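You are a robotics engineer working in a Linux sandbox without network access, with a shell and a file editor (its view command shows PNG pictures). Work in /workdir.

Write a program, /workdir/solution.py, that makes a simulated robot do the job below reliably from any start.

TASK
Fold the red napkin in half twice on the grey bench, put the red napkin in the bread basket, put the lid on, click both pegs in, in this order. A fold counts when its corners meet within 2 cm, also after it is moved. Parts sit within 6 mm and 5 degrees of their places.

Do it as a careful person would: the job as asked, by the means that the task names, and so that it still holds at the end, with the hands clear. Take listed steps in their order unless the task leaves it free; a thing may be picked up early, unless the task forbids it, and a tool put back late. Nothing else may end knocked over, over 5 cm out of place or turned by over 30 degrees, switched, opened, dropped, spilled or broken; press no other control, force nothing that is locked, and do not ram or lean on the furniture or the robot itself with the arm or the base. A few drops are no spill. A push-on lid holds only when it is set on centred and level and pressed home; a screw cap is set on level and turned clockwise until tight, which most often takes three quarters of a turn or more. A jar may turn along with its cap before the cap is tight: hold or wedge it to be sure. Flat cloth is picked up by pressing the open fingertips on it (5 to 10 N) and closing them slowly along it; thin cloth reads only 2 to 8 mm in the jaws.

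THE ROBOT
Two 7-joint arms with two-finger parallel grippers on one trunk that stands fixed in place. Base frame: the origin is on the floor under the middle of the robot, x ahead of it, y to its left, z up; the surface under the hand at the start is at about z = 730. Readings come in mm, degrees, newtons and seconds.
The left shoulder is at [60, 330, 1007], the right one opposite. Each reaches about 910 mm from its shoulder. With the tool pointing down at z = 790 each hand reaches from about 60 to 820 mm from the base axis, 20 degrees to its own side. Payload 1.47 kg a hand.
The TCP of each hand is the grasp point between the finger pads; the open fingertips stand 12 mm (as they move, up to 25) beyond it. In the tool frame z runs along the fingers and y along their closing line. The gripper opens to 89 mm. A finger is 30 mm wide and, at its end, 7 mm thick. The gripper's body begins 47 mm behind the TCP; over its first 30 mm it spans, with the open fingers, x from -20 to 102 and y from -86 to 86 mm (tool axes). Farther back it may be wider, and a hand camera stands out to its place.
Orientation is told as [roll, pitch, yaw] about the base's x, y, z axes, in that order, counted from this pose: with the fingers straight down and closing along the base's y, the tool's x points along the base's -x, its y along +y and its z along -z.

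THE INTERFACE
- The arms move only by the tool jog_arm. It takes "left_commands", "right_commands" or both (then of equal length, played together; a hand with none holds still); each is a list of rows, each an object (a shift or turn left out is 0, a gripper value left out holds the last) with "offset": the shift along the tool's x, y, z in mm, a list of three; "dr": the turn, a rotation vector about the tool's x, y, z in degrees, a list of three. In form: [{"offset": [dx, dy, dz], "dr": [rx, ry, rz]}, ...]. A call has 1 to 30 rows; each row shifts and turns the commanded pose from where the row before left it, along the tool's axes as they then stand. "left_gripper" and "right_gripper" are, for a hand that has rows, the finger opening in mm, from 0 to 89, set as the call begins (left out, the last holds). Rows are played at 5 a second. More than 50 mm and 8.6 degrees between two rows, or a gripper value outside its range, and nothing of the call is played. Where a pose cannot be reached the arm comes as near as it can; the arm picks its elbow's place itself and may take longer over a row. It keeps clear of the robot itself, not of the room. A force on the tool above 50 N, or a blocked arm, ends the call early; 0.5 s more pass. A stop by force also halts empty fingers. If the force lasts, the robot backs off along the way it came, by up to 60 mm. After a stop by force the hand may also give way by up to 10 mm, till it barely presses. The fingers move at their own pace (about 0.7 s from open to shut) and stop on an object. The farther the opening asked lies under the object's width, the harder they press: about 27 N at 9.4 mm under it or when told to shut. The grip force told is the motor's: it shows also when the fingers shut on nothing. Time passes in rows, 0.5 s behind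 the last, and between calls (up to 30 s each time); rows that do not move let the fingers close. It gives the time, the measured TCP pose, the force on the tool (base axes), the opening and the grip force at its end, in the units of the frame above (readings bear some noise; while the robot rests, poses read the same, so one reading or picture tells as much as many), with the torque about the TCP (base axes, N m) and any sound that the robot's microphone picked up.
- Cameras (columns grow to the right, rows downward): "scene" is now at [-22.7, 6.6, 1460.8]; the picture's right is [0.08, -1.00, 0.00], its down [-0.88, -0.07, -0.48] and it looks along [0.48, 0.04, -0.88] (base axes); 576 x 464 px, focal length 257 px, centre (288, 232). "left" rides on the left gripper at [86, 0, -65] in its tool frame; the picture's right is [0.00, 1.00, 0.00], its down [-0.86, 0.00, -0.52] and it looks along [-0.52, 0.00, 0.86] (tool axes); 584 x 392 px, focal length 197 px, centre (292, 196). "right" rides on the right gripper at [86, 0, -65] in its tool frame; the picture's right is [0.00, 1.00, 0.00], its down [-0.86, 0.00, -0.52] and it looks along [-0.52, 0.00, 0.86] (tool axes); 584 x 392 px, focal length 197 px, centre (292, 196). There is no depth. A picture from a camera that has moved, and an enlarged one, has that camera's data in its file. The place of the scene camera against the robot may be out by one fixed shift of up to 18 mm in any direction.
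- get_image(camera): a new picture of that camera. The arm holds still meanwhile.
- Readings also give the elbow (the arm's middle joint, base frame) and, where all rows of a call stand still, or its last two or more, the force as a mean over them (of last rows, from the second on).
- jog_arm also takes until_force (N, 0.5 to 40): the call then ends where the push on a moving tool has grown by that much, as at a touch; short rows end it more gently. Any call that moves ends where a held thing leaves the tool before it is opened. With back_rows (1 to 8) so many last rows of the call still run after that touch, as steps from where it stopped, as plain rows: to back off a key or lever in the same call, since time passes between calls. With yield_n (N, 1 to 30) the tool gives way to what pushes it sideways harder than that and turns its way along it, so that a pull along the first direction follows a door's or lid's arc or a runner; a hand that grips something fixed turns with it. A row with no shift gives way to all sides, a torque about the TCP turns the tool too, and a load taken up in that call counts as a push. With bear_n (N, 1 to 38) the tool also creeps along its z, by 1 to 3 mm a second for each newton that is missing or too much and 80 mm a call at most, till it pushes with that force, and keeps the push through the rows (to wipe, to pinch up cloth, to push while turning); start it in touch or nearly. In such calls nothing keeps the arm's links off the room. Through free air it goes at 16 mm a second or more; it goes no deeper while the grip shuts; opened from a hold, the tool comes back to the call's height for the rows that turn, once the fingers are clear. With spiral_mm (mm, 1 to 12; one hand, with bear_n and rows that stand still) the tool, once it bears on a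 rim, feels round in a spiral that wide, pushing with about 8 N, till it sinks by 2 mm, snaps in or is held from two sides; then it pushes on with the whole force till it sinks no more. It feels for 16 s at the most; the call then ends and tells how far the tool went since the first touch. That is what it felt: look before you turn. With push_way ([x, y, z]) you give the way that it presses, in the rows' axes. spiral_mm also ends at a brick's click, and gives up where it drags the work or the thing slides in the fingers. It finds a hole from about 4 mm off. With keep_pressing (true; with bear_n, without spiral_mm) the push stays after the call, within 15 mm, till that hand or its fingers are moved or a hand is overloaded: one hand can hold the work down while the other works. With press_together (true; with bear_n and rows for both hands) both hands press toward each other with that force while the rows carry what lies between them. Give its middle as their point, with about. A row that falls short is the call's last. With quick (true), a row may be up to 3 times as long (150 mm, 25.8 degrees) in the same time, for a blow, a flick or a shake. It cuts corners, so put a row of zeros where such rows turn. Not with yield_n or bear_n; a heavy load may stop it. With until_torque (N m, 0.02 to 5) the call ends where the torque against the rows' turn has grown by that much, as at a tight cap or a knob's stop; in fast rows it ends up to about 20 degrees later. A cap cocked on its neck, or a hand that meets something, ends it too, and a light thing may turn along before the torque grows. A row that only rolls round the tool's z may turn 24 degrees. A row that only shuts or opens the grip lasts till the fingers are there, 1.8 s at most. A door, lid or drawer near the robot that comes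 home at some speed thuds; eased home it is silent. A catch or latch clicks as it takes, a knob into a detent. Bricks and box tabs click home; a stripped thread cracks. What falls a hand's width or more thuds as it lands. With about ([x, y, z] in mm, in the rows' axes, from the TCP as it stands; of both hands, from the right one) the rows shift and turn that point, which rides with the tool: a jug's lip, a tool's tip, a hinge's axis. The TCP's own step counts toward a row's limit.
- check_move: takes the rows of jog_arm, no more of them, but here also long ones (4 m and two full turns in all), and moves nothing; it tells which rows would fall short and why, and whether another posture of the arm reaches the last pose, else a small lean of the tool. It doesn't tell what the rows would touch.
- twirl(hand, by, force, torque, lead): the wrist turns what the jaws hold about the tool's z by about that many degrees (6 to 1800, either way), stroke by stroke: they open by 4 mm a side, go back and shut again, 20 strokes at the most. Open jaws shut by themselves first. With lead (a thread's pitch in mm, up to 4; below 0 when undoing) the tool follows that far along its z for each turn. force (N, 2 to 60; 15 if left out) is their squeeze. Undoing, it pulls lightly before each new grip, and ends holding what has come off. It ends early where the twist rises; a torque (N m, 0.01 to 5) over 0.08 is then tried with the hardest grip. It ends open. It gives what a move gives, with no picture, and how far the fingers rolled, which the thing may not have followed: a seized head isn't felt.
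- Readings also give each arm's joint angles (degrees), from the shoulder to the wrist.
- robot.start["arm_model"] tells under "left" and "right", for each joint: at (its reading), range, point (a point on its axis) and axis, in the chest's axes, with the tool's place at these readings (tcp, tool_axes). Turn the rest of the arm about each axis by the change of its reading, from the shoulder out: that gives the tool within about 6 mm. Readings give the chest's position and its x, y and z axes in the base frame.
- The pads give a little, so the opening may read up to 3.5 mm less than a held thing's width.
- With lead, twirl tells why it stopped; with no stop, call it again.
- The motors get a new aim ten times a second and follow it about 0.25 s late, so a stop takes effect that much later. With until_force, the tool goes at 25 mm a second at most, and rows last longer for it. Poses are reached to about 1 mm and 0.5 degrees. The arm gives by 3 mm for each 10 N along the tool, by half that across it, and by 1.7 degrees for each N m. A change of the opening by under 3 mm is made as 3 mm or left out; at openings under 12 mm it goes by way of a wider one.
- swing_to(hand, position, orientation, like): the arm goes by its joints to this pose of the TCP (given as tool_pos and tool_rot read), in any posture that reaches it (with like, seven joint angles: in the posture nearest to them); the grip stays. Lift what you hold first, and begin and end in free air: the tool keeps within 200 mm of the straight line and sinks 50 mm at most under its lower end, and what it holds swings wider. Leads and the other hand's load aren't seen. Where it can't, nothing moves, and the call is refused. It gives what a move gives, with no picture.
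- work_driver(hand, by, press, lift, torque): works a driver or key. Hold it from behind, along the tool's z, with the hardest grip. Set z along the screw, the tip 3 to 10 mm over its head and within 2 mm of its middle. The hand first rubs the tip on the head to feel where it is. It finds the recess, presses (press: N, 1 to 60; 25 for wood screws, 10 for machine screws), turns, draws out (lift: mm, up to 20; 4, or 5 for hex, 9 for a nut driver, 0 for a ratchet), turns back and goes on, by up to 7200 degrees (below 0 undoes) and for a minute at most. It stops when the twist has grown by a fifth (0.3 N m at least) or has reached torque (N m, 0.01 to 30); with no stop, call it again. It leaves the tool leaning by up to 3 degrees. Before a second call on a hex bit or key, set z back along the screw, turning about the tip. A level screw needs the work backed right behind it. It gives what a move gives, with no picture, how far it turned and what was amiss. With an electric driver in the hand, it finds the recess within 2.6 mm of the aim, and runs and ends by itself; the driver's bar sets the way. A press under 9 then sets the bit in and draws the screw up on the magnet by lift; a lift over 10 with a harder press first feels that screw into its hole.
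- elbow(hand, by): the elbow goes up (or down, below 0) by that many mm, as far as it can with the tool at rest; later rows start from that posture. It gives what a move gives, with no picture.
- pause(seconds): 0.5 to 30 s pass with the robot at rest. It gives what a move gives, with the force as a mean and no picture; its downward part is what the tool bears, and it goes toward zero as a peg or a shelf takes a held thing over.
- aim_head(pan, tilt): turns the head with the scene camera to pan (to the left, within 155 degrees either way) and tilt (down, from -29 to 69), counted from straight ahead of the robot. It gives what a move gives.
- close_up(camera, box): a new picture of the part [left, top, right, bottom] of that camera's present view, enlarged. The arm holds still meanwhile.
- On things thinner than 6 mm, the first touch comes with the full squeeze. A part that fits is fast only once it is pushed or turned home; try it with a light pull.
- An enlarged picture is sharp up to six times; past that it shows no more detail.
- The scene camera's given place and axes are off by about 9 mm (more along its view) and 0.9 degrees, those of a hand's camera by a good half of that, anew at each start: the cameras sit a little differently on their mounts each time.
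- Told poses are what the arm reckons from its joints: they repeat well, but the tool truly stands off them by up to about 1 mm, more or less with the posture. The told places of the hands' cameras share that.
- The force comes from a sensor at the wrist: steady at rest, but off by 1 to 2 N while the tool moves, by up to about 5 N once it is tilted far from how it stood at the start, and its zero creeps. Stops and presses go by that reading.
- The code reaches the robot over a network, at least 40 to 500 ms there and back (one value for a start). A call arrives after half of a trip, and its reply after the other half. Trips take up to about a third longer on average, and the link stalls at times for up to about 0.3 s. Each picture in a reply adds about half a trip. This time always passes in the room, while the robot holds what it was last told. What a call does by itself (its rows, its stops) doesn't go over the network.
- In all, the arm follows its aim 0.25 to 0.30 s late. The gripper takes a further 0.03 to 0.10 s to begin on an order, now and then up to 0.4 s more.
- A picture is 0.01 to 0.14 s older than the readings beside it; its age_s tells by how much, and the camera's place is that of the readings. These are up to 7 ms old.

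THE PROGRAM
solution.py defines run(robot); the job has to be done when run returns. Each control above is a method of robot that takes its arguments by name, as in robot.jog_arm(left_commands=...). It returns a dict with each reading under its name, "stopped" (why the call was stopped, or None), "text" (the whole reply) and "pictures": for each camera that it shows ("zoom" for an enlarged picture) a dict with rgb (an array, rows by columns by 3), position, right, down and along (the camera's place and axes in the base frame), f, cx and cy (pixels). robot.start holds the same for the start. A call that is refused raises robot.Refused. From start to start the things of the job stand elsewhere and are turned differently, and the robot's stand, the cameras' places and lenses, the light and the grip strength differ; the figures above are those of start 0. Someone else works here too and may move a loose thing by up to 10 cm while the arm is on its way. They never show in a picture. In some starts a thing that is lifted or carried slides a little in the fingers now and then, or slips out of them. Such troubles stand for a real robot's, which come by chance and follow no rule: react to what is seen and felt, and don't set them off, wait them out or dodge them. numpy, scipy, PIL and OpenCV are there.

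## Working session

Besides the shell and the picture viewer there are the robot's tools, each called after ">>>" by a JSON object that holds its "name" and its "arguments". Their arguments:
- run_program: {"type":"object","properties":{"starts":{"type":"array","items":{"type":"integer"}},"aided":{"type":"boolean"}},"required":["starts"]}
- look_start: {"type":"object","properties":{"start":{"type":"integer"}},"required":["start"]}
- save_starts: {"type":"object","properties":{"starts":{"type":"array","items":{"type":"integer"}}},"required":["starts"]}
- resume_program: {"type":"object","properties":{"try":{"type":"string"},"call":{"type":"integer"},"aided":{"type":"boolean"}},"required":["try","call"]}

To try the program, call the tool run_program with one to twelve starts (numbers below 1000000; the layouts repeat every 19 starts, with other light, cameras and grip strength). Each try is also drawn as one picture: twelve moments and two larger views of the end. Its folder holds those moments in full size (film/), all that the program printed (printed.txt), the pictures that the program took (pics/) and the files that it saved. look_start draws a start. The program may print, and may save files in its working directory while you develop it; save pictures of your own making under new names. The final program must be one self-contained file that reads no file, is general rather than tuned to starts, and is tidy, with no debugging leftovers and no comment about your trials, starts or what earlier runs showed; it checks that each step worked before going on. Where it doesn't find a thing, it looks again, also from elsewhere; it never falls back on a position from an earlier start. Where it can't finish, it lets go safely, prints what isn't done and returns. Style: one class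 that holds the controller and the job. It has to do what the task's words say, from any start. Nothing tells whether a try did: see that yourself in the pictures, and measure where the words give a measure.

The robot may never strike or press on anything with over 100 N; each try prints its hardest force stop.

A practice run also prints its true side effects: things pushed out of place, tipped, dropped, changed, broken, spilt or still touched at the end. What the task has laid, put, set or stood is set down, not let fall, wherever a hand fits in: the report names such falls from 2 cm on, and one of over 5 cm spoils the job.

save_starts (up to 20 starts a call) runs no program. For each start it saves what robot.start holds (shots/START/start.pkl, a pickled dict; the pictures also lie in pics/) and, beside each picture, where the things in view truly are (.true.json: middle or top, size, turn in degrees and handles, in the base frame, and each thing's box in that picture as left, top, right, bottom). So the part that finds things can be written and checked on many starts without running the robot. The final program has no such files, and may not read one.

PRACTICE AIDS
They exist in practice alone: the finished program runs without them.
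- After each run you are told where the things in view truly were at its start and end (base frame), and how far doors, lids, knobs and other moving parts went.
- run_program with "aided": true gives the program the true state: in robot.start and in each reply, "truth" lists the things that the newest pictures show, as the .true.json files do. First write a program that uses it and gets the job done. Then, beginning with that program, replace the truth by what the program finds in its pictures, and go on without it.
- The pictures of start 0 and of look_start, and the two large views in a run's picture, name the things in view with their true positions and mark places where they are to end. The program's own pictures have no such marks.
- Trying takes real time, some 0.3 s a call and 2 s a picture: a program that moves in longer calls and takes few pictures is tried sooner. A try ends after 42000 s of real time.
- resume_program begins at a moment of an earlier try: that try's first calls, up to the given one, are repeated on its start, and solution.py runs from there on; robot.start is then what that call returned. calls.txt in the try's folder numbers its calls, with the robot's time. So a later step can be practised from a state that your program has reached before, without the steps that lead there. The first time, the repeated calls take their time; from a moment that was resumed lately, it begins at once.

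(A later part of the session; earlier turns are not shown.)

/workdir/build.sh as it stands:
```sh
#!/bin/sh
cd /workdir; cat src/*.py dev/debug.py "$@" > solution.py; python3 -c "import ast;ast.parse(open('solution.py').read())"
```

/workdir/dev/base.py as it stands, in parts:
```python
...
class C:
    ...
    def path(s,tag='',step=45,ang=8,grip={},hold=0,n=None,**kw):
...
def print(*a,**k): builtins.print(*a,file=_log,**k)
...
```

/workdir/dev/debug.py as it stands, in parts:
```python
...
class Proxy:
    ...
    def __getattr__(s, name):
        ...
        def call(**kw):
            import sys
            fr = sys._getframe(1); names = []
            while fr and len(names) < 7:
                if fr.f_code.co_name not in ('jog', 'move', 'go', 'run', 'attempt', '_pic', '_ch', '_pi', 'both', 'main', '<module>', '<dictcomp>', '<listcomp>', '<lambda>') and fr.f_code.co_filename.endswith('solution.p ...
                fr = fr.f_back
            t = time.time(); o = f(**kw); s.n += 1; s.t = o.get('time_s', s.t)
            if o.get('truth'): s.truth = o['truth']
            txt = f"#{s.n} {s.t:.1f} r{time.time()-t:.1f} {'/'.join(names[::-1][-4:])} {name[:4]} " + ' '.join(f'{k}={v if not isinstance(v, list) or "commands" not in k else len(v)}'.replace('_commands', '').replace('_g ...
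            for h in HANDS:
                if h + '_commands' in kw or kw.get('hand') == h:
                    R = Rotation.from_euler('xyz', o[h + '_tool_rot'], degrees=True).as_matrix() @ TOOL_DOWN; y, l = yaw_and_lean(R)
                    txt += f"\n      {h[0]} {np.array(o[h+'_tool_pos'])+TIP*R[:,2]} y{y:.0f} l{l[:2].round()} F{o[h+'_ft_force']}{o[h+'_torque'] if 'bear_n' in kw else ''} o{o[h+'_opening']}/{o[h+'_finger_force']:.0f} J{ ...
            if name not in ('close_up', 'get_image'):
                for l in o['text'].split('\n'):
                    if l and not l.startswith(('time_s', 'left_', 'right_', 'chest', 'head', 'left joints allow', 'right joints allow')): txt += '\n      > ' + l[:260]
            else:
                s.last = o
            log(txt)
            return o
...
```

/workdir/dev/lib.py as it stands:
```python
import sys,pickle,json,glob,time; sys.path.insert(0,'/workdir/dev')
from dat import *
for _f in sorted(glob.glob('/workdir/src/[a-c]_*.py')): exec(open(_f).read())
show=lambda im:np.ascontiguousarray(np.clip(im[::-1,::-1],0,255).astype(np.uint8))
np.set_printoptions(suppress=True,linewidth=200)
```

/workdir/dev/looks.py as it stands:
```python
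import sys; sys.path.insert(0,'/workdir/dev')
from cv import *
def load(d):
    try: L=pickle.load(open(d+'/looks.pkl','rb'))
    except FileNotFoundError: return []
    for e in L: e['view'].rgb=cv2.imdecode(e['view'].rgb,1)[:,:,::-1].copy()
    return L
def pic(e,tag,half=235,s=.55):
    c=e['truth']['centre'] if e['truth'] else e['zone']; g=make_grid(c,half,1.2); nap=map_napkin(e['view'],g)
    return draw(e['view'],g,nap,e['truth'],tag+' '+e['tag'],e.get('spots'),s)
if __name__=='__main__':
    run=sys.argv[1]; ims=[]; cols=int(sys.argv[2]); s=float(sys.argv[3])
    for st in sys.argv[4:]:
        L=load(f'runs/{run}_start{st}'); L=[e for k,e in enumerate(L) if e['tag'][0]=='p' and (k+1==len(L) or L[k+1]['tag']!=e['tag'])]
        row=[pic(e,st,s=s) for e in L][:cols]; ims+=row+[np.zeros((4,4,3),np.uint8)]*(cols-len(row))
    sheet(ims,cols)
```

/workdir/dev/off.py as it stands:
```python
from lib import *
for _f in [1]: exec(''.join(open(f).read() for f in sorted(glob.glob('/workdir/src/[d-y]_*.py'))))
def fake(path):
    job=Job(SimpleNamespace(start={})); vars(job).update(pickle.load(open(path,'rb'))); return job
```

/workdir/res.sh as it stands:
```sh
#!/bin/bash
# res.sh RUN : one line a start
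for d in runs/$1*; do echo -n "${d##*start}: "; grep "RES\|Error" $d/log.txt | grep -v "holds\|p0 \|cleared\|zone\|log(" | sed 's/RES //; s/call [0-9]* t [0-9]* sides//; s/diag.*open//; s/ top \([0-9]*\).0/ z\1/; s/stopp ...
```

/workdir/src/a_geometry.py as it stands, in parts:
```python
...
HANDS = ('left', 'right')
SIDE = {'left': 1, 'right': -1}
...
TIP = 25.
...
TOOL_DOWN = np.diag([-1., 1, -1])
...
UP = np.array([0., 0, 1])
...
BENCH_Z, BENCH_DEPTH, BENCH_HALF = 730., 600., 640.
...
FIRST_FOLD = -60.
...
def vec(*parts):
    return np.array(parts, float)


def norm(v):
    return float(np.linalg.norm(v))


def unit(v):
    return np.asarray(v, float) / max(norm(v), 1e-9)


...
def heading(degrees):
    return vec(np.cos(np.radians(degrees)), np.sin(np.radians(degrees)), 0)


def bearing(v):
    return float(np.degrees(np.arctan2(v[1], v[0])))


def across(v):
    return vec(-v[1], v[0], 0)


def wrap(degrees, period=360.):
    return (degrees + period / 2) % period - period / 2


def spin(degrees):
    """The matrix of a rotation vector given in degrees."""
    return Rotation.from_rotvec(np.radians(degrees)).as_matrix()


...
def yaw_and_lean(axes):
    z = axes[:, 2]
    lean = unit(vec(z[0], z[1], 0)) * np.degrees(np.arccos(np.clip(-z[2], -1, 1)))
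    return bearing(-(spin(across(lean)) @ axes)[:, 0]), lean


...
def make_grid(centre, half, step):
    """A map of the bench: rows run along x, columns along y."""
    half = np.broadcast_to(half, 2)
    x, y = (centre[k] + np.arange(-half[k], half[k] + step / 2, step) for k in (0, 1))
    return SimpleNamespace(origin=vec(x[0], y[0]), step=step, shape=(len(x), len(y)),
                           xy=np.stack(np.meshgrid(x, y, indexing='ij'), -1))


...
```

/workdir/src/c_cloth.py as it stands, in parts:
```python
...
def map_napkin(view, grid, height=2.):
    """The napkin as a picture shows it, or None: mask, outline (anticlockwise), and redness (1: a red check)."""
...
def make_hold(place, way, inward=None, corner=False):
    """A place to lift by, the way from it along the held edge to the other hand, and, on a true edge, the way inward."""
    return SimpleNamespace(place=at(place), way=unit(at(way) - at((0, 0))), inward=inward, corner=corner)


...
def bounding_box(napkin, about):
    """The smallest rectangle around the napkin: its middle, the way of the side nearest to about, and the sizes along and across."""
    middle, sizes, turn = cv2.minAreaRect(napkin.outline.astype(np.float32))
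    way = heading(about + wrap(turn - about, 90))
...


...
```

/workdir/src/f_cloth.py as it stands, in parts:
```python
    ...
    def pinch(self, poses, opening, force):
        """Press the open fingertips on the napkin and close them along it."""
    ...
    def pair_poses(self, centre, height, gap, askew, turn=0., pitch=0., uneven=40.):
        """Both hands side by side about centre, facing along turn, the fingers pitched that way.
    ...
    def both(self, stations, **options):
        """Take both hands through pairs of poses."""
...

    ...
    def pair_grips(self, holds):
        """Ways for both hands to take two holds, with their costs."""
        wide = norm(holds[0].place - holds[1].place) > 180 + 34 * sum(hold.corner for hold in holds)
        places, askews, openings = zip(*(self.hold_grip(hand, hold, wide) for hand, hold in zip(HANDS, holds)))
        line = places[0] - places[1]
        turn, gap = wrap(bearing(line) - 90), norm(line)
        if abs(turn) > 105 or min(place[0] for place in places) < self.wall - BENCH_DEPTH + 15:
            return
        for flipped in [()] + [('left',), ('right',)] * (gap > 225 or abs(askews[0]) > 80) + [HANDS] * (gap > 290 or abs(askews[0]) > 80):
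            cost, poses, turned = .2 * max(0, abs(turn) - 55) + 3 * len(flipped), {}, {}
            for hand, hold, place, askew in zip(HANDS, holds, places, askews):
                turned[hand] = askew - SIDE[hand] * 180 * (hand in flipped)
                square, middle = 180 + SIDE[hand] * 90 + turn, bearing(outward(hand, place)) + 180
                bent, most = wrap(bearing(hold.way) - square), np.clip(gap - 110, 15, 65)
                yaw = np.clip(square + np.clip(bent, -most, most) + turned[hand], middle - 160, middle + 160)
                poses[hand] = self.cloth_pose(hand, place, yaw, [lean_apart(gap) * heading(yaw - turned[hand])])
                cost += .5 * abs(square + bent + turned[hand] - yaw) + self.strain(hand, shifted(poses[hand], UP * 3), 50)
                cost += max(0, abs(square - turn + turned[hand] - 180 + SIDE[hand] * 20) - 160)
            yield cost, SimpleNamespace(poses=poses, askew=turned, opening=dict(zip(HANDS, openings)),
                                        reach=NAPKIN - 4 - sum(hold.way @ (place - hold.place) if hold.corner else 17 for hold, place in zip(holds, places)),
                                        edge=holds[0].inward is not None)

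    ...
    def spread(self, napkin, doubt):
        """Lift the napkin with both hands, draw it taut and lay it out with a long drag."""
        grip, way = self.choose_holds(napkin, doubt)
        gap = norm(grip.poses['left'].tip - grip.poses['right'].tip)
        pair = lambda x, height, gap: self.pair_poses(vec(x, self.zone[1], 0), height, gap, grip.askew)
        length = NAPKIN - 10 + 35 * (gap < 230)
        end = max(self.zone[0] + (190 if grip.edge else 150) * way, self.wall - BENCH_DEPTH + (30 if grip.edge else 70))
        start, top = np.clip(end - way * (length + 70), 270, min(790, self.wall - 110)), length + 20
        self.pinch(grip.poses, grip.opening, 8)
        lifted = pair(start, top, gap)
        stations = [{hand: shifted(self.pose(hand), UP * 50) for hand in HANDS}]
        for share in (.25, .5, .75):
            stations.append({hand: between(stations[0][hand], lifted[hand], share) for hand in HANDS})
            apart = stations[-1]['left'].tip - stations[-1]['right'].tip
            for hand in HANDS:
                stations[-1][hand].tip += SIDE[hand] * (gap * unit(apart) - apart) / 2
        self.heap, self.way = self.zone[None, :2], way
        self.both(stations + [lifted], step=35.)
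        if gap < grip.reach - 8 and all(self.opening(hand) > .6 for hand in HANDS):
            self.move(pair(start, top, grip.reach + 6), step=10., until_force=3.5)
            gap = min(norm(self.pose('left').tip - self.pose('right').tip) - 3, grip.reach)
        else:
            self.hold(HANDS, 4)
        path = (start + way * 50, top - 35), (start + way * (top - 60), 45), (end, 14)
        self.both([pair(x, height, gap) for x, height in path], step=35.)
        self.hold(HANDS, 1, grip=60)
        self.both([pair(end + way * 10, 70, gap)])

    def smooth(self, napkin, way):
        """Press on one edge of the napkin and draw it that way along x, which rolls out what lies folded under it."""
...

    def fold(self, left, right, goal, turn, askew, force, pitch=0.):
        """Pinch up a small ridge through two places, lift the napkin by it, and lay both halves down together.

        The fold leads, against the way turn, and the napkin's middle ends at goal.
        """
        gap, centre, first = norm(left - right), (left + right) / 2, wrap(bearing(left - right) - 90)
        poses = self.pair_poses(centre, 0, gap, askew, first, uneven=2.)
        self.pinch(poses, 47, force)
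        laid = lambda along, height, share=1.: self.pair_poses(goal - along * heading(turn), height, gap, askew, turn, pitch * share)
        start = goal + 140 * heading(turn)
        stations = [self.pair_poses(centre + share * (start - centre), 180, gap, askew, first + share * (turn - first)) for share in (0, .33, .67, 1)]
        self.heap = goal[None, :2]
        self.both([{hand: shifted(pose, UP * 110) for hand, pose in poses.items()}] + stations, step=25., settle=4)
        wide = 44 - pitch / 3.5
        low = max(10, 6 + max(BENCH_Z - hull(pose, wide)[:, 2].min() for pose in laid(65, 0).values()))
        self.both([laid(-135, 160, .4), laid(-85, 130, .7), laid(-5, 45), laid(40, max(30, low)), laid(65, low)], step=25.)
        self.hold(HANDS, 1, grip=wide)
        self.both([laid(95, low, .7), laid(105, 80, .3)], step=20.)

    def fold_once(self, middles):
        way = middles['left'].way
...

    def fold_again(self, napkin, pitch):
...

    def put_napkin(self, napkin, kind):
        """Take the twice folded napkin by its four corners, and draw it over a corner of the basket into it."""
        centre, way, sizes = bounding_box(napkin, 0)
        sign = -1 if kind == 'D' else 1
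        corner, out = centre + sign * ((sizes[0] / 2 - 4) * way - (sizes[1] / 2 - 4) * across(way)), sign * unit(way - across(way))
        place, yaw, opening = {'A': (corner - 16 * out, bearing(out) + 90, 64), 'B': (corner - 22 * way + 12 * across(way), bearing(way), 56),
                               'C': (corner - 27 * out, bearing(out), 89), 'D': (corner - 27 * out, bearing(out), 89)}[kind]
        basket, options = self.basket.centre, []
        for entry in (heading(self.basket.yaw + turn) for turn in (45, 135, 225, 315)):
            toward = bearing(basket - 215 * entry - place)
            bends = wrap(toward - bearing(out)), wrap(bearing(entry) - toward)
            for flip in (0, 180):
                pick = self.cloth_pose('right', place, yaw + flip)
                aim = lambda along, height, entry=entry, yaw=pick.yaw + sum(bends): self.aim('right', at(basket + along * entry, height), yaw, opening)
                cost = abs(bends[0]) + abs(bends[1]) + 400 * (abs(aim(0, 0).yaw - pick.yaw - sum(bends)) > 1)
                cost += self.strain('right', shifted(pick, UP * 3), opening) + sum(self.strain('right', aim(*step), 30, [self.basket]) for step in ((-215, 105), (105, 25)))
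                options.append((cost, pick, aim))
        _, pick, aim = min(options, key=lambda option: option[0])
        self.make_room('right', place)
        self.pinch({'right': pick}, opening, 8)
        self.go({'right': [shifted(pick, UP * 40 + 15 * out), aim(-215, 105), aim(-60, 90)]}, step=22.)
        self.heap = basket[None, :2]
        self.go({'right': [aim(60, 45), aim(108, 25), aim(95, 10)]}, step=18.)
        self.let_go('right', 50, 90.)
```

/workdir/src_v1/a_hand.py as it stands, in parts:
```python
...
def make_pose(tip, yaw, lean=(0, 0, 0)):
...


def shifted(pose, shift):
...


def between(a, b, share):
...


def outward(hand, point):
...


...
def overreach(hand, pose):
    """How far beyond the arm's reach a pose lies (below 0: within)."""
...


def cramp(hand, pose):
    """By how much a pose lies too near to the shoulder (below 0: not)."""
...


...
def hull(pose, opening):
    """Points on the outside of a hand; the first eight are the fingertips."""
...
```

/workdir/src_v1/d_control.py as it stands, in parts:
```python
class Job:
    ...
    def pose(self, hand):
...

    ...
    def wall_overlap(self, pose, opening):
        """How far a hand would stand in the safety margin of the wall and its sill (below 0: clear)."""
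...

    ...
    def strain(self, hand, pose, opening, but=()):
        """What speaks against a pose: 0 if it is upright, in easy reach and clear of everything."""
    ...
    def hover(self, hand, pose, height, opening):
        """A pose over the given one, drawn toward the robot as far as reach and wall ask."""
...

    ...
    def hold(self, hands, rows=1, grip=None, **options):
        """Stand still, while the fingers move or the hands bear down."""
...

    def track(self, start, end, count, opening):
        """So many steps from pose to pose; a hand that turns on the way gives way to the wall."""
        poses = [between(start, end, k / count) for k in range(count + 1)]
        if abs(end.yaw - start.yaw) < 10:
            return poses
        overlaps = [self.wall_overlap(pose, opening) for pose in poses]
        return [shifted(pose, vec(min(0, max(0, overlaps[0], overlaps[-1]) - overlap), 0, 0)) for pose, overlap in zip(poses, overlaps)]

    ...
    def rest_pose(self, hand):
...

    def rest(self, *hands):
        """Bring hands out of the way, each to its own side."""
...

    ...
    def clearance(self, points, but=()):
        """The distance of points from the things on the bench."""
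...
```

```bash
cd /workdir; cat > dev/mock.py <<'E'
import sys; sys.path.insert(0,'/workdir/dev')
from off import *
class Mock:
    Refused=ValueError
    def __init__(s,job):
        s.job=job; s.p={h:job.rest_pose(h) for h in HANDS}; s.o={h:50. for h in HANDS}; s.worst={}; s.rows=0
    def state(s,stopped=None):
        d=dict(stopped=stopped,text='')
        for h,p in s.p.items():
            d[h+'_tool_pos']=p.tip-TIP*p.axes[:,2]; d[h+'_tool_rot']=Rotation.from_matrix(p.axes@TOOL_DOWN.T).as_euler('xyz',degrees=True)
            d[h+'_joint angles']=[0]*6+[SIDE[h]*(p.yaw-bearing(outward(h,p.tip))-180)]; d[h+'_opening']=max(s.o[h],2.5); d[h+'_finger_force']=20; d[h+'_ft_force']=[0,0,8]
        return d
    def note(s,k,v,p):
        if v>s.worst.get(k,(-1e9,))[0]: s.worst[k]=(round(float(v)),p.tip.round().tolist(),round(p.yaw),p.lean[:2].round().tolist())
    def jog_arm(s,**kw):
        for h in HANDS:
            s.o[h]=kw.get(h+'_gripper',s.o[h])
        n=max(len(kw.get(h+'_commands',[])) for h in HANDS); s.rows+=n
        for i in range(n):
            for h in HANDS:
                if h+'_commands' not in kw: continue
                r=kw[h+'_commands'][i]; p=s.p[h]; dr=r.get('dr',[0,0,0])
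                assert norm(r['offset'])<=50 and (norm(dr)<=8.6),(r,)
                tcp=p.tip-TIP*p.axes[:,2]+p.axes@r['offset']; A=p.axes@spin(dr); y,l=yaw_and_lean(A)
                p=s.p[h]=make_pose(tcp+TIP*A[:,2],p.yaw+wrap(y-p.yaw),l)
                s.note('over',overreach(h,p),p); s.note('cramp',cramp(h,p),p); s.note('wall',s.job.wall_overlap(p,s.o[h]),p); s.note('roll',abs(p.yaw-bearing(outward(h,p.tip))-180),p)
                P=hull(p,s.o[h]); low=P[P[:,2]<BENCH_Z+56]
                if len(low): s.note('hit',-s.job.clearance(low,s.job.pegs+getattr(s,'but',[])).min(),p)
            s.note('hands',-spatial.distance.cdist(*(hull(s.p[h],s.o[h]) for h in HANDS)).min(),s.p['left'])
        return s.state()
    def report(s):
        lim=dict(over=2,cramp=15,wall=3,roll=165,hit=-6,hands=-15)
        out={k:v for k,v in s.worst.items() if v[0]>lim[k]}; s.worst={}; return out
def mock(path):
    job=fake(path); job.robot=Mock(job); job.state=job.robot.state(); return job
def square(centre,yaw,a,b):
    w=heading(yaw); P=[centre+i*a/2*w+j*b/2*across(w) for i,j in((1,1),(-1,1),(-1,-1),(1,-1))]
    return SimpleNamespace(outline=np.array(P)[:,:2],centre=centre)
E
cat > dev/t13.py <<'E'
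import sys; sys.path.insert(0,'/workdir/dev')
from mock import *
import looks
for st in (22,30,32,33,34,35,36,37):
    L=looks.load(f'runs/049_start{st}'); f=sorted(glob.glob(f'runs/049_start{st}/state_n*.pkl'),key=os.path.getmtime)[-1]
    for var in ('perp','par','diag'):
        for e in L[-6:-1:2]:
            job=mock(f); job.variant=var; nap=map_napkin(e['view'],make_grid(e['truth']['centre'],(290,250),1.2))
            job.spread(nap,0); r=job.robot.report()
            if r: print(st,var,e['tag'],r)
            job.smooth(nap,-job.way)
    job=mock(f); z=job.zone
    job.fold_once({h:make_hold(z+vec(0,SIDE[h]*170,0),vec(0,-SIDE[h],0)) for h in HANDS}); print(st,'f1',job.robot.report()); job.rest(*HANDS)
    for pitch in (40,55):
        job.robot.report(); job.fold_again(square(z+vec(25,15,0),-60,177,349),pitch); print(st,'f2',job.robot.report()); job.rest(*HANDS)
    for kind in 'ABCD':
        job.robot.report(); job.robot.but=[job.basket]; job.put_napkin(square(z+vec(90,0,0),0,177,177),kind); r=job.robot.report(); job.rest(*HANDS)
        if r: print(st,kind,r)
E
sed -i '1a import os' dev/t13.py; python3 dev/t13.py 2>&1 | cut -c1-250
```

```text
22 f1 {'hit': (7, [559.0, 151.0, 740.0], 210, [0.0, 0.0])}
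22 f2 {}
22 f2 {}
30 f1 {}
30 f2 {}
30 f2 {}
32 perp p3s {'wall': (14, [634.0, 187.0, 791.0], 182, [0.0, 0.0])}
32 par p2s {'wall': (22, [650.0, -80.0, 864.0], 154, [2.0, 1.0])}
32 diag p2s {'roll': (177, [266.0, -101.0, 744.0], 405, [0.0, 0.0])}
32 f1 {'hit': (16, [566.0, 216.0, 740.0], 210, [0.0, 0.0])}
32 f2 {}
32 f2 {'hit': (0, [502.0, -8.0, 760.0], 90, [55.0, 16.0])}
33 perp p5 {'wall': (5, [652.0, -202.0, 772.0], 180, [11.0, 0.0])}
33 par p7 {'cramp': (26, [241.0, -218.0, 736.0], 93, [-1.0, -20.0])}
33 diag p6 {'hit': (4, [391.0, -225.0, 737.0], 46, [0.0, 0.0])}
33 f1 {'hit': (9, [557.0, 117.0, 775.0], 210, [0.0, 0.0])}
33 f2 {}
33 f2 {}
34 diag p7 {'hit': (-1, [586.0, -178.0, 743.0], 134, [0.0, 0.0])}
34 f1 {}
34 f2 {}
34 f2 {}
35 diag p1s {'roll': (171, [306.0, -151.0, 800.0], 45, [0.0, 0.0])}
35 f1 {}
35 f2 {}
35 f2 {}
36 perp p6 {'wall': (11, [672.0, 139.0, 797.0], 183, [18.0, -0.0])}
36 diag p6 {'wall': (12, [663.0, 155.0, 783.0], 228, [0.0, 0.0])}
36 f1 {}
36 f2 {}
36 f2 {}
37 perp p0 {'hands': (-3, [432.0, 36.0, 792.0], 155, [-0.0, -1.0])}
37 diag p0 {'roll': (173, [306.0, 136.0, 800.0], 315, [0.0, 0.0])}
37 f1 {}
37 f2 {}
37 f2 {}
```

```bash
cd /workdir; python3 - <<'E'
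s=open('src/f_cloth.py').read()
a=s.index("    def fold(self"); b=s.index("    def put_napkin(")
s=s[:a]+'''    def crowding(self, points):
        """How badly cloth at these points would meet things or leave the bench (0: not at all)."""
        room = np.min([self.clearance(points), points[:, 0] - self.wall + BENCH_DEPTH, self.wall - points[:, 0]], 0)
        return 4 * max(0, 15 - room.min())

    def fold(self, left, right, wanted, turn, askew, force, pitch=0.):
        """Pinch up a small ridge through two places, lift the napkin by it, and lay both halves down together.

        The fold leads, against the way turn, and the napkin's middle ends near the place wanted.
        """
        def laid(goal, along, height, share=1.):
            return self.pair_poses(goal - along * heading(turn), height, gap, askew, turn, pitch * share)

        def cost(goal):
            stations = laid(goal, -140, 170, .4), laid(goal, -5, 45), laid(goal, 65, low), laid(goal, 95, low, .7)
            return (.1 * norm(goal - wanted) + self.crowding(goal + swept)
                    + sum(self.strain(hand, pose, wide) for poses in stations for hand, pose in poses.items()))

        gap, centre, first = norm(left - right), (left + right) / 2, wrap(bearing(left - right) - 90)
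        wide = 44 - pitch / 3.5
        low = max(10, 7 + max(BENCH_Z - hull(pose, wide)[:, 2].min() for pose in laid(wanted, 65, 0).values()))
        swept = np.array([u * heading(turn) + v * (gap / 2 + 25) * heading(turn + 90) for u in range(-90, 140, 20) for v in np.linspace(-1, 1, 15)])
        goal = min((wanted + vec(x, y, 0) for x in range(-100, 61, 20) for y in range(-60, 61, 20)), key=cost)
        poses = self.pair_poses(centre, 0, gap, askew, first, uneven=2.)
        self.pinch(poses, 47, force)
        start = goal + 140 * heading(turn)
        stations = [self.pair_poses(centre + share * (start - centre), 180, gap, askew, first + share * (turn - first)) for share in (0, .33, .67, 1)]
        self.heap = goal[None, :2]
        self.both([{hand: shifted(pose, UP * 110) for hand, pose in poses.items()}] + stations, step=25., settle=4)
        self.both([laid(goal, *step) for step in ((-135, 160, .4), (-85, 130, .7), (-5, 45), (40, max(30, low)), (65, low))], step=25.)
        self.hold(HANDS, 1, grip=wide)
        self.both([laid(goal, 95, low, .7), laid(goal, 105, 80, .3)], step=20.)

    def fold_once(self, middles):
        way = middles['left'].way
        self.fold(middles['left'].place + 20 * way, middles['right'].place - 20 * way, self.zone + vec(10, 10, 0), FIRST_FOLD,
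                  {'left': 0, 'right': 180}, 8)

    def fold_again(self, napkin, pitch):
        centre, way, (width, _) = bounding_box(napkin, FIRST_FOLD)
        self.fold(centre - (width / 2 - 30) * way, centre + (width / 2 - 26) * way, self.zone + vec(85, 0, 0), 0, dict.fromkeys(HANDS, 0), 10, pitch)

'''+s[b:]
s=s.replace('''            yield cost, SimpleNamespace(poses''','''            left, right = (hull(poses[hand], 50) @ unit(line) for hand in HANDS)
            cost += 5 * max(0, 10 - left.min() + right.max())
            yield cost, SimpleNamespace(poses''')
s=s.replace("stations = [{hand: shifted(self.pose(hand), UP * 50) for hand in HANDS}]","stations = [{hand: self.hover(hand, self.pose(hand), 50, 0) for hand in HANDS}]")
s=s.replace("cost += max(0, abs(square - turn + turned[hand] - 180 + SIDE[hand] * 20) - 160)","cost += 3 * max(0, abs(square - turn + turned[hand] - 180 + SIDE[hand] * 30) - 160)")
open('src/f_cloth.py','w').write(s)
s=open('src/d_control.py').read()
s=s.replace('''        """So many steps from pose to pose; a hand that turns on the way gives way to the wall."""
        poses = [between(start, end, k / count) for k in range(count + 1)]
        if abs(end.yaw - start.yaw) < 10:
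            return poses
''','''        """So many steps from pose to pose, which give way to the wall."""
        poses = [between(start, end, k / count) for k in range(count + 1)]
''')
open('src/d_control.py','w').write(s)
E
time python3 dev/t13.py 2>&1 | grep -v "{}" | cut -c1-250
```

```text
32 par p2s {'wall': (22, [650.0, -80.0, 864.0], 154, [2.0, 1.0])}
33 par p7 {'cramp': (26, [241.0, -218.0, 736.0], 93, [-1.0, -20.0])}
33 diag p6 {'hit': (4, [391.0, -225.0, 737.0], 226, [0.0, 0.0])}
34 diag p7 {'hit': (-1, [586.0, -178.0, 743.0], 134, [0.0, 0.0])}
36 perp p6 {'wall': (8, [672.0, 139.0, 757.0], 183, [18.0, -0.0])}
real	3m38.793s
user	3m34.463s
sys	0m1.631s
```

```bash
cd /workdir; python3 - <<'E'
s=open('src/f_cloth.py').read()
s=s.replace("stations.append({hand: between(stations[0][hand], lifted[hand], share) for hand in HANDS})","stations.append({hand: self.hover(hand, between(stations[0][hand], lifted[hand], share), 0, 0) for hand in HANDS})")
open('src/f_cloth.py','w').write(s)
E
./build.sh dev/k2.py
```

```text
(no output)
```

>>> {"name": "run_program", "arguments": {"starts": [20,21,22,23,24,25,26,27,28,29,30,31], "aided": true}}

```text
start 20: the program ran to its end; ended at 285 s after 117 calls; force stops 0; side effects: none; picture: runs/058_start20/film.png
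truly, at the start (base frame, mm): red napkin middle [487.0, -15.0, 752.0], its own corners [[581.0, 15.0, 745.0], [512.0, -66.0, 731.0], [494.0, -62.0, 778.0], [433.0, 114.0, 731.0]], 26% lying open; grey bench top [525.0, 40.0, 730.0], turned -90.0 degrees; bread basket top [464.0, -425.0, 734.0], turned -170.0 degrees; bread basket middle [464.0, -425.0, 757.0], turned -170.0 degrees; woven basket lid middle [439.0, 481.0, 757.0], turned -178.0 degrees; red lid peg middle [617.0, 142.0, 740.0], turned 132.0 degrees; red lid peg middle [373.0, 201.0, 740.0], turned 159.0 degrees
truly, at the end (base frame, mm): red napkin middle [456.0, -439.0, 745.0], its own corners [[382.0, -530.0, 751.0], [402.0, -498.0, 740.0], [395.0, -516.0, 742.0], [388.0, -514.0, 736.0]], 22% lying open; grey bench top [525.0, 40.0, 730.0], turned -90.0 degrees; bread basket top [464.0, -425.0, 734.0], turned -170.0 degrees; bread basket middle [464.0, -425.0, 757.0], turned -170.0 degrees; woven basket lid middle [439.0, 481.0, 757.0], turned -178.0 degrees; red lid peg middle [672.0, 252.0, 741.0], turned -92.0 degrees; red lid peg middle [372.0, 260.0, 741.0], turned 91.0 degrees

start 21: the program ran to its end; ended at 286 s after 130 calls; force stops 0; side effects: none; picture: runs/058_start21/film.png
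truly, at the start (base frame, mm): red napkin middle [526.0, -34.0, 748.0], its own corners [[641.0, 12.0, 734.0], [553.0, -87.0, 731.0], [552.0, -162.0, 749.0], [427.0, 89.0, 731.0]], 32% lying open; bread basket top [602.0, -346.0, 734.0], turned -153.0 degrees; bread basket middle [602.0, -346.0, 757.0], turned -153.0 degrees; woven basket lid middle [458.0, 342.0, 757.0], turned 16.0 degrees; red lid peg middle [607.0, 93.0, 740.0], turned 148.0 degrees; red lid peg middle [692.0, 43.0, 740.0], turned -157.0 degrees
truly, at the end (base frame, mm): red napkin middle [609.0, -304.0, 751.0], its own corners [[723.0, -263.0, 735.0], [561.0, -461.0, 748.0], [552.0, -450.0, 735.0], [709.0, -206.0, 736.0]], 37% lying open; grey bench top [575.0, -10.0, 730.0], turned -90.0 degrees; bread basket top [602.0, -346.0, 734.0], turned -153.0 degrees; bread basket middle [602.0, -346.0, 757.0], turned -153.0 degrees; woven basket lid middle [457.0, 370.0, 757.0], turned 16.0 degrees; red lid peg middle [717.0, 246.0, 741.0], turned -91.0 degrees; red lid peg middle [707.0, 305.0, 741.0], turned -91.0 degrees; second right window handle middle [929.0, -335.0, 1347.0], turned to 0.0 degrees (shut 0.0, open 90.0)
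truly, parts that move: second right window handle turns from 0 (shut) to 90 (open) degrees: 0 at the start, 0 to 0 on the way, 0 at the end; second left window handle turns from 0 (shut) to 90 (open) degrees: 0 at the start, 0 to 0 on the way, 0 at the end

start 22: the program ran to its end; ended at 281 s after 113 calls; force stops 0; side effects: none; picture: runs/058_start22/film.png
truly, at the start (base frame, mm): red napkin middle [404.0, 1.0, 751.0], its own corners [[472.0, 85.0, 732.0], [430.0, -34.0, 730.0], [445.0, -37.0, 731.0], [356.0, 54.0, 731.0]], 20% lying open; grey bench top [475.0, -10.0, 730.0], turned -90.0 degrees; bread basket top [458.0, -444.0, 734.0], turned 134.0 degrees; bread basket middle [458.0, -444.0, 757.0], turned 134.0 degrees; woven basket lid middle [377.0, 337.0, 757.0], turned -94.0 degrees; red lid peg middle [705.0, 162.0, 740.0], turned 73.0 degrees; red lid peg middle [691.0, 292.0, 740.0], turned 101.0 degrees
truly, at the end (base frame, mm): red napkin middle [568.0, 7.0, 740.0], its own corners [[615.0, -123.0, 743.0], [614.0, -110.0, 731.0], [575.0, 78.0, 731.0], [636.0, 42.0, 731.0]], 33% lying open; grey bench top [475.0, -10.0, 730.0], turned -90.0 degrees; bread basket top [458.0, -444.0, 734.0], turned 134.0 degrees; bread basket middle [458.0, -444.0, 757.0], turned 134.0 degrees; woven basket lid middle [377.0, 337.0, 757.0], turned -94.0 degrees; red lid peg middle [622.0, 220.0, 741.0], turned -93.0 degrees; red lid peg middle [691.0, 292.0, 740.0], turned 101.0 degrees
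ERR the napkin was not caught

start 23: the program ran to its end; ended at 434 s after 171 calls; force stops 0; side effects: none; picture: runs/058_start23/film.png
truly, at the start (base frame, mm): red napkin middle [526.0, 38.0, 750.0], its own corners [[620.0, 85.0, 731.0], [551.0, -18.0, 731.0], [546.0, -89.0, 735.0], [436.0, 157.0, 731.0]], 30% lying open; grey bench top [575.0, 40.0, 730.0], turned -90.0 degrees; bread basket top [597.0, -228.0, 734.0], turned -92.0 degrees; bread basket middle [597.0, -228.0, 757.0], turned -92.0 degrees; woven basket lid middle [470.0, 400.0, 757.0], turned -95.0 degrees; red lid peg middle [524.0, 177.0, 740.0], turned -141.0 degrees; red lid peg middle [602.0, 145.0, 740.0], turned 126.0 degrees
truly, at the end (base frame, mm): red napkin middle [577.0, 67.0, 731.0], its own corners [[744.0, -110.0, 737.0], [403.0, -88.0, 737.0], [406.0, 238.0, 731.0], [733.0, 217.0, 731.0]], 99% lying open; grey bench top [575.0, 40.0, 730.0], turned -90.0 degrees; bread basket top [597.0, -228.0, 734.0], turned -92.0 degrees; bread basket middle [597.0, -228.0, 757.0], turned -92.0 degrees; woven basket lid middle [472.0, 441.0, 757.0], turned -94.0 degrees; red lid peg middle [718.0, 317.0, 741.0], turned 99.0 degrees; red lid peg middle [666.0, 380.0, 741.0], turned 91.0 degrees

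start 24: the program ran to its end; ended at 192 s after 86 calls; force stops 0; side effects: none; picture: runs/058_start24/film.png
truly, at the start (base frame, mm): red napkin middle [521.0, -2.0, 752.0], its own corners [[640.0, 37.0, 731.0], [553.0, -67.0, 731.0], [514.0, -139.0, 731.0], [433.0, 129.0, 731.0]], 32% lying open; grey bench top [625.0, -10.0, 730.0], turned -90.0 degrees; bread basket top [653.0, -404.0, 734.0], turned -131.0 degrees; bread basket middle [653.0, -404.0, 757.0], turned -131.0 degrees; woven basket lid middle [503.0, 380.0, 757.0], turned -88.0 degrees; red lid peg middle [751.0, 239.0, 740.0], turned -43.0 degrees; red lid peg middle [724.0, 111.0, 740.0], turned -176.0 degrees
truly, at the end (base frame, mm): red napkin middle [666.0, -413.0, 746.0], its own corners [[652.0, -521.0, 738.0], [659.0, -481.0, 735.0], [656.0, -496.0, 735.0], [670.0, -521.0, 742.0]], 21% lying open; grey bench top [625.0, -10.0, 730.0], turned -90.0 degrees; bread basket top [653.0, -404.0, 734.0], turned -131.0 degrees; bread basket middle [653.0, -404.0, 757.0], turned -131.0 degrees; woven basket lid middle [503.0, 380.0, 757.0], turned -88.0 degrees; red lid peg middle [751.0, 239.0, 740.0], turned -43.0 degrees; red lid peg middle [726.0, 327.0, 741.0], turned -92.0 degrees; second right window handle middle [979.0, -335.0, 1347.0], turned to 0.0 degrees (shut 0.0, open 90.0)
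truly, parts that move: second right window handle turns from 0 (shut) to 90 (open) degrees: 0 at the start, 0 to 0 on the way, 0 at the end; second left window handle turns from 0 (shut) to 90 (open) degrees: 0 at the start, 0 to 0 on the way, 0 at the end

start 25: the program ran to its end; ended at 362 s after 140 calls; force stops 0; side effects: none; picture: runs/058_start25/film.png
truly, at the start (base frame, mm): red napkin middle [458.0, 159.0, 755.0], its own corners [[562.0, 190.0, 732.0], [476.0, 106.0, 730.0], [470.0, 123.0, 753.0], [383.0, 271.0, 731.0]], 27% lying open; grey bench top [475.0, 140.0, 730.0], turned -90.0 degrees; bread basket top [446.0, -278.0, 734.0], turned 143.0 degrees; bread basket middle [446.0, -278.0, 757.0], turned 143.0 degrees; woven basket lid middle [339.0, 449.0, 757.0], turned 6.0 degrees; red lid peg middle [582.0, 475.0, 740.0], turned 138.0 degrees; red lid peg middle [682.0, 176.0, 740.0], turned -163.0 degrees
truly, at the end (base frame, mm): red napkin middle [424.0, 77.0, 731.0], its own corners [[260.0, 253.0, 735.0], [603.0, 239.0, 731.0], [591.0, -101.0, 731.0], [265.0, -83.0, 732.0]], 98% lying open; grey bench top [475.0, 140.0, 730.0], turned -90.0 degrees; bread basket top [446.0, -278.0, 734.0], turned 143.0 degrees; bread basket middle [446.0, -278.0, 757.0], turned 143.0 degrees; woven basket lid middle [339.0, 449.0, 757.0], turned 6.0 degrees; red lid peg middle [582.0, 475.0, 740.0], turned 138.0 degrees; red lid peg middle [627.0, 319.0, 741.0], turned -46.0 degrees
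truly, parts that move: second left window handle turns from 0 (shut) to 90 (open) degrees: 0 at the start, 0 to 0 on the way, 0 at the end; second right window handle turns from 0 (shut) to 90 (open) degrees: 0 at the start, 0 to 0 on the way, 0 at the end

start 26: the program ran to its end; ended at 315 s after 126 calls; force stops 0; side effects: none; picture: runs/058_start26/film.png
truly, at the start (base frame, mm): red napkin middle [433.0, 115.0, 750.0], its own corners [[538.0, 172.0, 735.0], [468.0, 65.0, 731.0], [461.0, 59.0, 758.0], [303.0, 229.0, 731.0]], 31% lying open; grey bench top [525.0, 140.0, 730.0], turned -90.0 degrees; bread basket top [569.0, -302.0, 734.0], turned -31.0 degrees; bread basket middle [569.0, -302.0, 757.0], turned -31.0 degrees; woven basket lid middle [417.0, 485.0, 757.0], turned 6.0 degrees; red lid peg middle [606.0, 457.0, 740.0], turned 66.0 degrees; red lid peg middle [790.0, 425.0, 740.0], turned -79.0 degrees
truly, at the end (base frame, mm): red napkin middle [604.0, -252.0, 752.0], its own corners [[625.0, -85.0, 731.0], [705.0, -187.0, 732.0], [451.0, -324.0, 735.0], [439.0, -309.0, 735.0]], 43% lying open; grey bench top [525.0, 140.0, 730.0], turned -90.0 degrees; bread basket top [569.0, -302.0, 734.0], turned -31.0 degrees; bread basket middle [569.0, -302.0, 757.0], turned -31.0 degrees; woven basket lid middle [417.0, 485.0, 757.0], turned 6.0 degrees; red lid peg middle [606.0, 457.0, 740.0], turned 66.0 degrees; red lid peg middle [790.0, 425.0, 740.0], turned -79.0 degrees

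start 27: the program ran to its end; ended at 465 s after 197 calls; force stops 0; side effects: none; picture: runs/058_start27/film.png
truly, at the start (base frame, mm): red napkin middle [694.0, -37.0, 753.0], its own corners [[778.0, 8.0, 731.0], [728.0, -110.0, 731.0], [712.0, -175.0, 731.0], [622.0, 50.0, 731.0]], 30% lying open; grey bench top [725.0, -60.0, 730.0], turned -90.0 degrees; bread basket top [651.0, -429.0, 734.0], turned -115.0 degrees; bread basket middle [651.0, -429.0, 757.0], turned -115.0 degrees; woven basket lid middle [683.0, 369.0, 757.0], turned 31.0 degrees; red lid peg middle [723.0, 25.0, 740.0], turned -171.0 degrees; red lid peg middle [647.0, 99.0, 740.0], turned 36.0 degrees
truly, at the end (base frame, mm): red napkin middle [651.0, -429.0, 743.0], its own corners [[581.0, -341.0, 750.0], [678.0, -324.0, 741.0], [660.0, -307.0, 741.0], [578.0, -343.0, 735.0]], 24% lying open; grey bench top [725.0, -60.0, 730.0], turned -90.0 degrees; bread basket top [651.0, -429.0, 734.0], turned -115.0 degrees; bread basket middle [651.0, -429.0, 757.0], turned -115.0 degrees; woven basket lid middle [683.0, 369.0, 757.0], turned 31.0 degrees; red lid peg middle [510.0, 200.0, 741.0], turned 90.0 degrees; red lid peg middle [581.0, 196.0, 740.0], turned -141.0 degrees
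truly, parts that move: second right window handle turns from 0 (shut) to 90 (open) degrees: 0 at the start, 0 to 0 on the way, 0 at the end; second left window handle turns from 0 (shut) to 90 (open) degrees: 0 at the start, 0 to 0 on the way, 0 at the end

start 28: the program ran to its end; ended at 294 s after 128 calls; force stops 0; side effects: none; picture: runs/058_start28/film.png
truly, at the start (base frame, mm): red napkin middle [446.0, 128.0, 751.0], its own corners [[553.0, 190.0, 738.0], [494.0, 74.0, 731.0], [505.0, 88.0, 750.0], [309.0, 195.0, 731.0]], 28% lying open; grey bench top [475.0, 140.0, 730.0], turned -90.0 degrees; bread basket top [379.0, -209.0, 734.0], turned -9.0 degrees; bread basket middle [379.0, -209.0, 757.0], turned -9.0 degrees; woven basket lid middle [397.0, 599.0, 757.0], turned -107.0 degrees; red lid peg middle [365.0, 352.0, 740.0], turned 22.0 degrees; red lid peg middle [260.0, 217.0, 740.0], turned 82.0 degrees
truly, at the end (base frame, mm): red napkin middle [441.0, -173.0, 760.0], its own corners [[549.0, -149.0, 731.0], [317.0, -273.0, 737.0], [315.0, -273.0, 735.0], [562.0, -118.0, 731.0]], 27% lying open; grey bench top [475.0, 140.0, 730.0], turned -90.0 degrees; bread basket top [379.0, -209.0, 734.0], turned -9.0 degrees; bread basket middle [379.0, -209.0, 757.0], turned -9.0 degrees; woven basket lid middle [397.0, 599.0, 757.0], turned -107.0 degrees; red lid peg middle [370.0, 397.0, 741.0], turned 47.0 degrees; red lid peg middle [277.0, 392.0, 741.0], turned -90.0 degrees

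start 29: the program ran to its end; ended at 235 s after 99 calls; force stops 0; side effects: none; picture: runs/058_start29/film.png
truly, at the start (base frame, mm): red napkin middle [500.0, -1.0, 751.0], its own corners [[588.0, 59.0, 731.0], [526.0, -45.0, 731.0], [488.0, -45.0, 767.0], [422.0, 116.0, 731.0]], 28% lying open; grey bench top [525.0, 40.0, 730.0], turned -90.0 degrees; bread basket top [584.0, -372.0, 734.0], turned -115.0 degrees; bread basket middle [584.0, -372.0, 757.0], turned -115.0 degrees; woven basket lid middle [422.0, 401.0, 757.0], turned -99.0 degrees; red lid peg middle [373.0, 209.0, 740.0], turned 10.0 degrees; red lid peg middle [665.0, 147.0, 740.0], turned 152.0 degrees
truly, at the end (base frame, mm): red napkin middle [604.0, 3.0, 738.0], its own corners [[677.0, -101.0, 731.0], [671.0, -90.0, 731.0], [666.0, -31.0, 731.0], [718.0, 30.0, 737.0]], 30% lying open; grey bench top [525.0, 40.0, 730.0], turned -90.0 degrees; bread basket top [584.0, -372.0, 734.0], turned -115.0 degrees; bread basket middle [584.0, -372.0, 757.0], turned -115.0 degrees; woven basket lid middle [422.0, 401.0, 757.0], turned -99.0 degrees; red lid peg middle [668.0, 252.0, 741.0], turned -46.0 degrees; red lid peg middle [673.0, 322.0, 741.0], turned -90.0 degrees
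truly, parts that move: second right window handle turns from 0 (shut) to 90 (open) degrees: 0 at the start, 0 to 0 on the way, 0 at the end; second left window handle turns from 0 (shut) to 90 (open) degrees: 0 at the start, 0 to 0 on the way, 0 at the end
ERR the napkin was not caught

start 30: the program ran to its end; ended at 264 s after 113 calls; force stops 0; side effects: none; picture: runs/058_start30/film.png
truly, at the start (base frame, mm): red napkin middle [569.0, 9.0, 754.0], its own corners [[657.0, 98.0, 736.0], [614.0, -18.0, 731.0], [642.0, -4.0, 777.0], [515.0, 84.0, 731.0]], 22% lying open; bread basket top [631.0, -361.0, 734.0], turned 3.0 degrees; bread basket middle [631.0, -361.0, 757.0], turned 3.0 degrees; woven basket lid middle [511.0, 324.0, 757.0], turned -88.0 degrees; red lid peg middle [732.0, 328.0, 740.0], turned 2.0 degrees; red lid peg middle [820.0, 224.0, 740.0], turned 75.0 degrees
truly, at the end (base frame, mm): red napkin middle [639.0, 25.0, 742.0], its own corners [[754.0, 46.0, 731.0], [692.0, -82.0, 754.0], [700.0, -93.0, 735.0], [645.0, 50.0, 731.0]], 31% lying open; grey bench top [625.0, -10.0, 730.0], turned -90.0 degrees; bread basket top [631.0, -361.0, 734.0], turned 3.0 degrees; bread basket middle [631.0, -361.0, 757.0], turned 3.0 degrees; woven basket lid middle [510.0, 366.0, 757.0], turned -91.0 degrees; red lid peg middle [732.0, 328.0, 740.0], turned 2.0 degrees; red lid peg middle [820.0, 224.0, 740.0], turned 75.0 degrees
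truly, parts that move: second right window handle turns from 0 (shut) to 90 (open) degrees: 0 at the start, 0 to 0 on the way, 0 at the end; second left window handle turns from 0 (shut) to 90 (open) degrees: 0 at the start, 0 to 0 on the way, 0 at the end
ERR the napkin was not caught

start 31: the program ran to its end; ended at 512 s after 201 calls; force stops 0; side effects: none; picture: runs/058_start31/film.png
truly, at the start (base frame, mm): red napkin middle [487.0, 25.0, 752.0], its own corners [[596.0, 49.0, 731.0], [514.0, -28.0, 731.0], [513.0, -47.0, 752.0], [441.0, 119.0, 731.0]], 25% lying open; grey bench top [525.0, 40.0, 730.0], turned -90.0 degrees; bread basket top [549.0, -293.0, 734.0], turned -135.0 degrees; bread basket middle [549.0, -293.0, 757.0], turned -135.0 degrees; woven basket lid middle [550.0, 480.0, 757.0], turned -76.0 degrees; red lid peg middle [314.0, 85.0, 740.0], turned -36.0 degrees; red lid peg middle [293.0, 251.0, 740.0], turned 140.0 degrees
truly, at the end (base frame, mm): red napkin middle [551.0, -304.0, 742.0], its own corners [[499.0, -191.0, 735.0], [503.0, -200.0, 755.0], [581.0, -195.0, 735.0], [572.0, -205.0, 741.0]], 28% lying open; grey bench top [525.0, 40.0, 730.0], turned -90.0 degrees; bread basket top [549.0, -293.0, 734.0], turned -135.0 degrees; bread basket middle [549.0, -293.0, 757.0], turned -135.0 degrees; woven basket lid middle [550.0, 480.0, 757.0], turned -76.0 degrees; red lid peg middle [384.0, 298.0, 741.0], turned -44.0 degrees; red lid peg middle [308.0, 297.0, 741.0], turned -90.0 degrees
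```

```bash
cd /workdir; sed -i 's/holds\\|p0/holds\\|RES op\\|p0/' res.sh; ./res.sh 058
```

```text
20: perp C 40|p1 332 242 325 295 0.82 z21|p1s 333 246 329 291 0.85 z22|p2 285 340 339 330 0.94 z29|p2s 333 342 338 339 0.99 z10|half 341 4 341 1 0.51 z10|quarter 6 5 6 1 0.26 z15|Q [[652, -84, 5], [648, -81, 1], [653, -79, 1], [653, -85, 4]] max 7 o|basket 39 19 9 22 0.22 z45|B [[382, -530, 21], [402, -498, 10], [395, -516, 12], [388, -514, 6]] |
21: par A 40|p1 170 343 332 339 0.74 z26|p1s 170 343 332 339 0.74 z26|p2 342 339 336 341 0.99 z11|p2s 344 341 341 342 1.0 z8|half 8 343 4 347 0.52 z13|quarter 136 10 207 101 0.32 z54|Q [[702, 55, 6], [676, -79, 3], [670, -87, 3], [619, 114, 1]] max 207 |basket 256 19 290 58 0.37 z72|B [[723, -263, 5], [561, -461, 18], [552, -450, 5], [709, -206, 6]] ma|
22: diag B 40|p1 259 114 252 288 0.41 z39|p2 267 298 276 294 0.68 z29|p2s 298 299 339 330 0.87 z28|p3 332 322 298 300 0.82 z34|p3s 332 335 335 338 0.98 z12|half 330 20 345 14 0.51 z15|quarter 17 192 70 166 0.33 z46|Q [[615, -123, 13], [614, -110, 1], [575, 78, 1], [636, 42, 1]] max 20| raise RuntimeError('the napkin was not caught')|RuntimeError: the napkin was not caught|
23: perp D 55|RETRY the lid is no longer where it was|RETRY the lid is no longer where it was|p1 200 335 192 258 0.73 z32|p1s 195 340 216 260 0.75 z29|RETRY the napkin was not caught|p2 195 328 224 261 0.74 z31|RETRY the napkin was not caught|p3 194 319 228 261 0.74 z30|p4 342 317 325 322 0.97 z15|p4s 343 336 326 324 1.0 z10|p5 334 318 323 323 0.96 z22|p5s 339 337 326 325 0.99 z10|p6 338 278 316 328 0.93 z34|p6s 341 326 327 327 0.99 z10|
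24: par C 55|p1 333 341 337 328 0.97 z14|p1s 333 344 339 339 0.99 z8|half 339 4 343 2 0.51 z9|quarter 39 27 7 41 0.28 z19|Q [[674, -115, 6], [680, -76, 0], [702, -93, 1], [707, -90, 6]] max 41|basket 40 15 29 18 0.21 z44|B [[652, -521, 8], [659, -481, 5], [656, -496, 5], [670, -521, 12]] ma|
25: diag A 55|p1 179 269 314 277 0.44 z43|p2 318 312 271 265 0.76 z36|p2s 324 336 277 284 0.85 z28|p3 333 329 316 256 0.85 z23|p3s 341 340 311 298 0.93 z17|p4 339 331 299 310 0.95 z20|p4s 341 336 290 305 0.97 z17|RETRY the napkin was not caught|p5 325 338 295 280 0.94 z21|p6 301 312 296 313 0.85 z32|p6s 343 340 326 336 0.98 z18|
26: perp B 40|p1 201 218 237 332 0.66 z44|p1s 208 218 287 343 0.76 z29|RETRY the napkin was not caught|p2 206 238 306 309 0.73 z37|p3 336 332 326 291 0.89 z33|p3s 341 333 330 334 0.97 z17|p4 330 313 340 338 0.95 z18|p4s 341 327 342 340 0.99 z10|half 8 339 2 343 0.51 z15|quarter 12 4 3 7 0.27 z11|Q [[648, -42, 1], [655, -32, 1], [653, -36, 2], [650, -35, 4]] max 12 |basket 129 288 19 291 0.43 z69|B [[625, -85, 1], [705, -187, 2], [451, -324, 5], [439, -309, 5]] max |
27: par D 40|p1 287 248 316 231 0.75 z31|p1s 293 284 326 240 0.8 z26|p2 325 273 320 301 0.86 z25|p2s 326 292 326 303 0.89 z23|p3 325 331 331 311 0.9 z26|p3s 325 331 331 311 0.9 z26|RETRY the napkin was not caught|p4 338 325 329 328 0.95 z22|p5 334 340 320 291 0.95 z21|p5 337 303 180 282 0.73 z38|p5 337 303 180 282 0.73 z38|p5s 342 334 184 328 0.81 z52|p6 337 334 332 337 0.97 z13|p6s 340 339 340 336 1.0 z12|half 10 341 8 343 0.52 z12|quarter 79 8 102 68 0.29 z34|Q [[778, -46, 8], [735, -112, 1], [731, -119, 1], [716, -18, 1]] max 1|basket 98 24 89 15 0.24 z50|B [[581, -341, 20], [678, -324, 11], [660, -307, 11], [578, -343, 5]] |
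28: diag C 40|p1 310 296 309 236 0.74 z36|p1s 317 323 284 275 0.82 z30|p2 287 319 325 341 0.85 z31|p2s 336 342 344 338 0.96 z10|half 4 346 6 345 0.51 z12|quarter 159 1 224 73 0.31 z52|Q [[612, 215, 1], [624, 56, 4], [625, 56, 4], [565, 272, 5]] max 224 o|basket 263 2 291 33 0.27 z77|B [[549, -149, 1], [317, -273, 7], [315, -273, 5], [562, -118, 1]] max|
29: perp A 55|RETRY the peg was missed|p1 339 264 310 330 0.93 z26|p1s 340 342 334 341 0.99 z9|half 343 9 342 7 0.51 z14|quarter 8 53 78 130 0.3 z32|Q [[654, -82, 1], [650, -74, 1], [651, -21, 1], [698, 41, 7]] max 130 | raise RuntimeError('the napkin was not caught')|RuntimeError: the napkin was not caught|
30: par B 55|p1 251 170 289 318 0.43 z29|p2 331 324 339 330 0.97 z20|p2s 333 324 342 333 0.98 z20|p3 330 322 340 336 0.97 z28|p3s 332 330 343 336 1.0 z25|half 24 337 7 342 0.52 z22|quarter 144 23 153 109 0.31 z38|Q [[754, 46, 1], [692, -82, 24], [700, -93, 5], [645, 50, 1]] max 153 | raise RuntimeError('the napkin was not caught')|RuntimeError: the napkin was not caught|
31: diag D 55|RETRY the peg slipped out|p1 165 138 297 153 0.49 z33|p2 256 308 311 143 0.36 z30|p3 345 312 272 289 0.86 z24|p3s 345 327 311 289 0.96 z17|p4 316 327 324 307 0.93 z18|p4s 340 338 324 326 0.98 z11|p5 330 287 307 326 0.91 z17|p5s 344 319 322 327 0.97 z16|p6 302 315 340 327 0.88 z28|p6s 339 334 340 333 0.97 z12|half 346 5 338 12 0.51 z14|quarter 57 73 29 45 0.28 z28|Q [[629, 40, 1], [686, 44, 4], [651, -21, 1], [629, -4, 11]] max 74 op|basket 22 80 14 74 0.28 z47|B [[499, -191, 5], [503, -200, 25], [581, -195, 5], [572, -205, 11]] m|
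```

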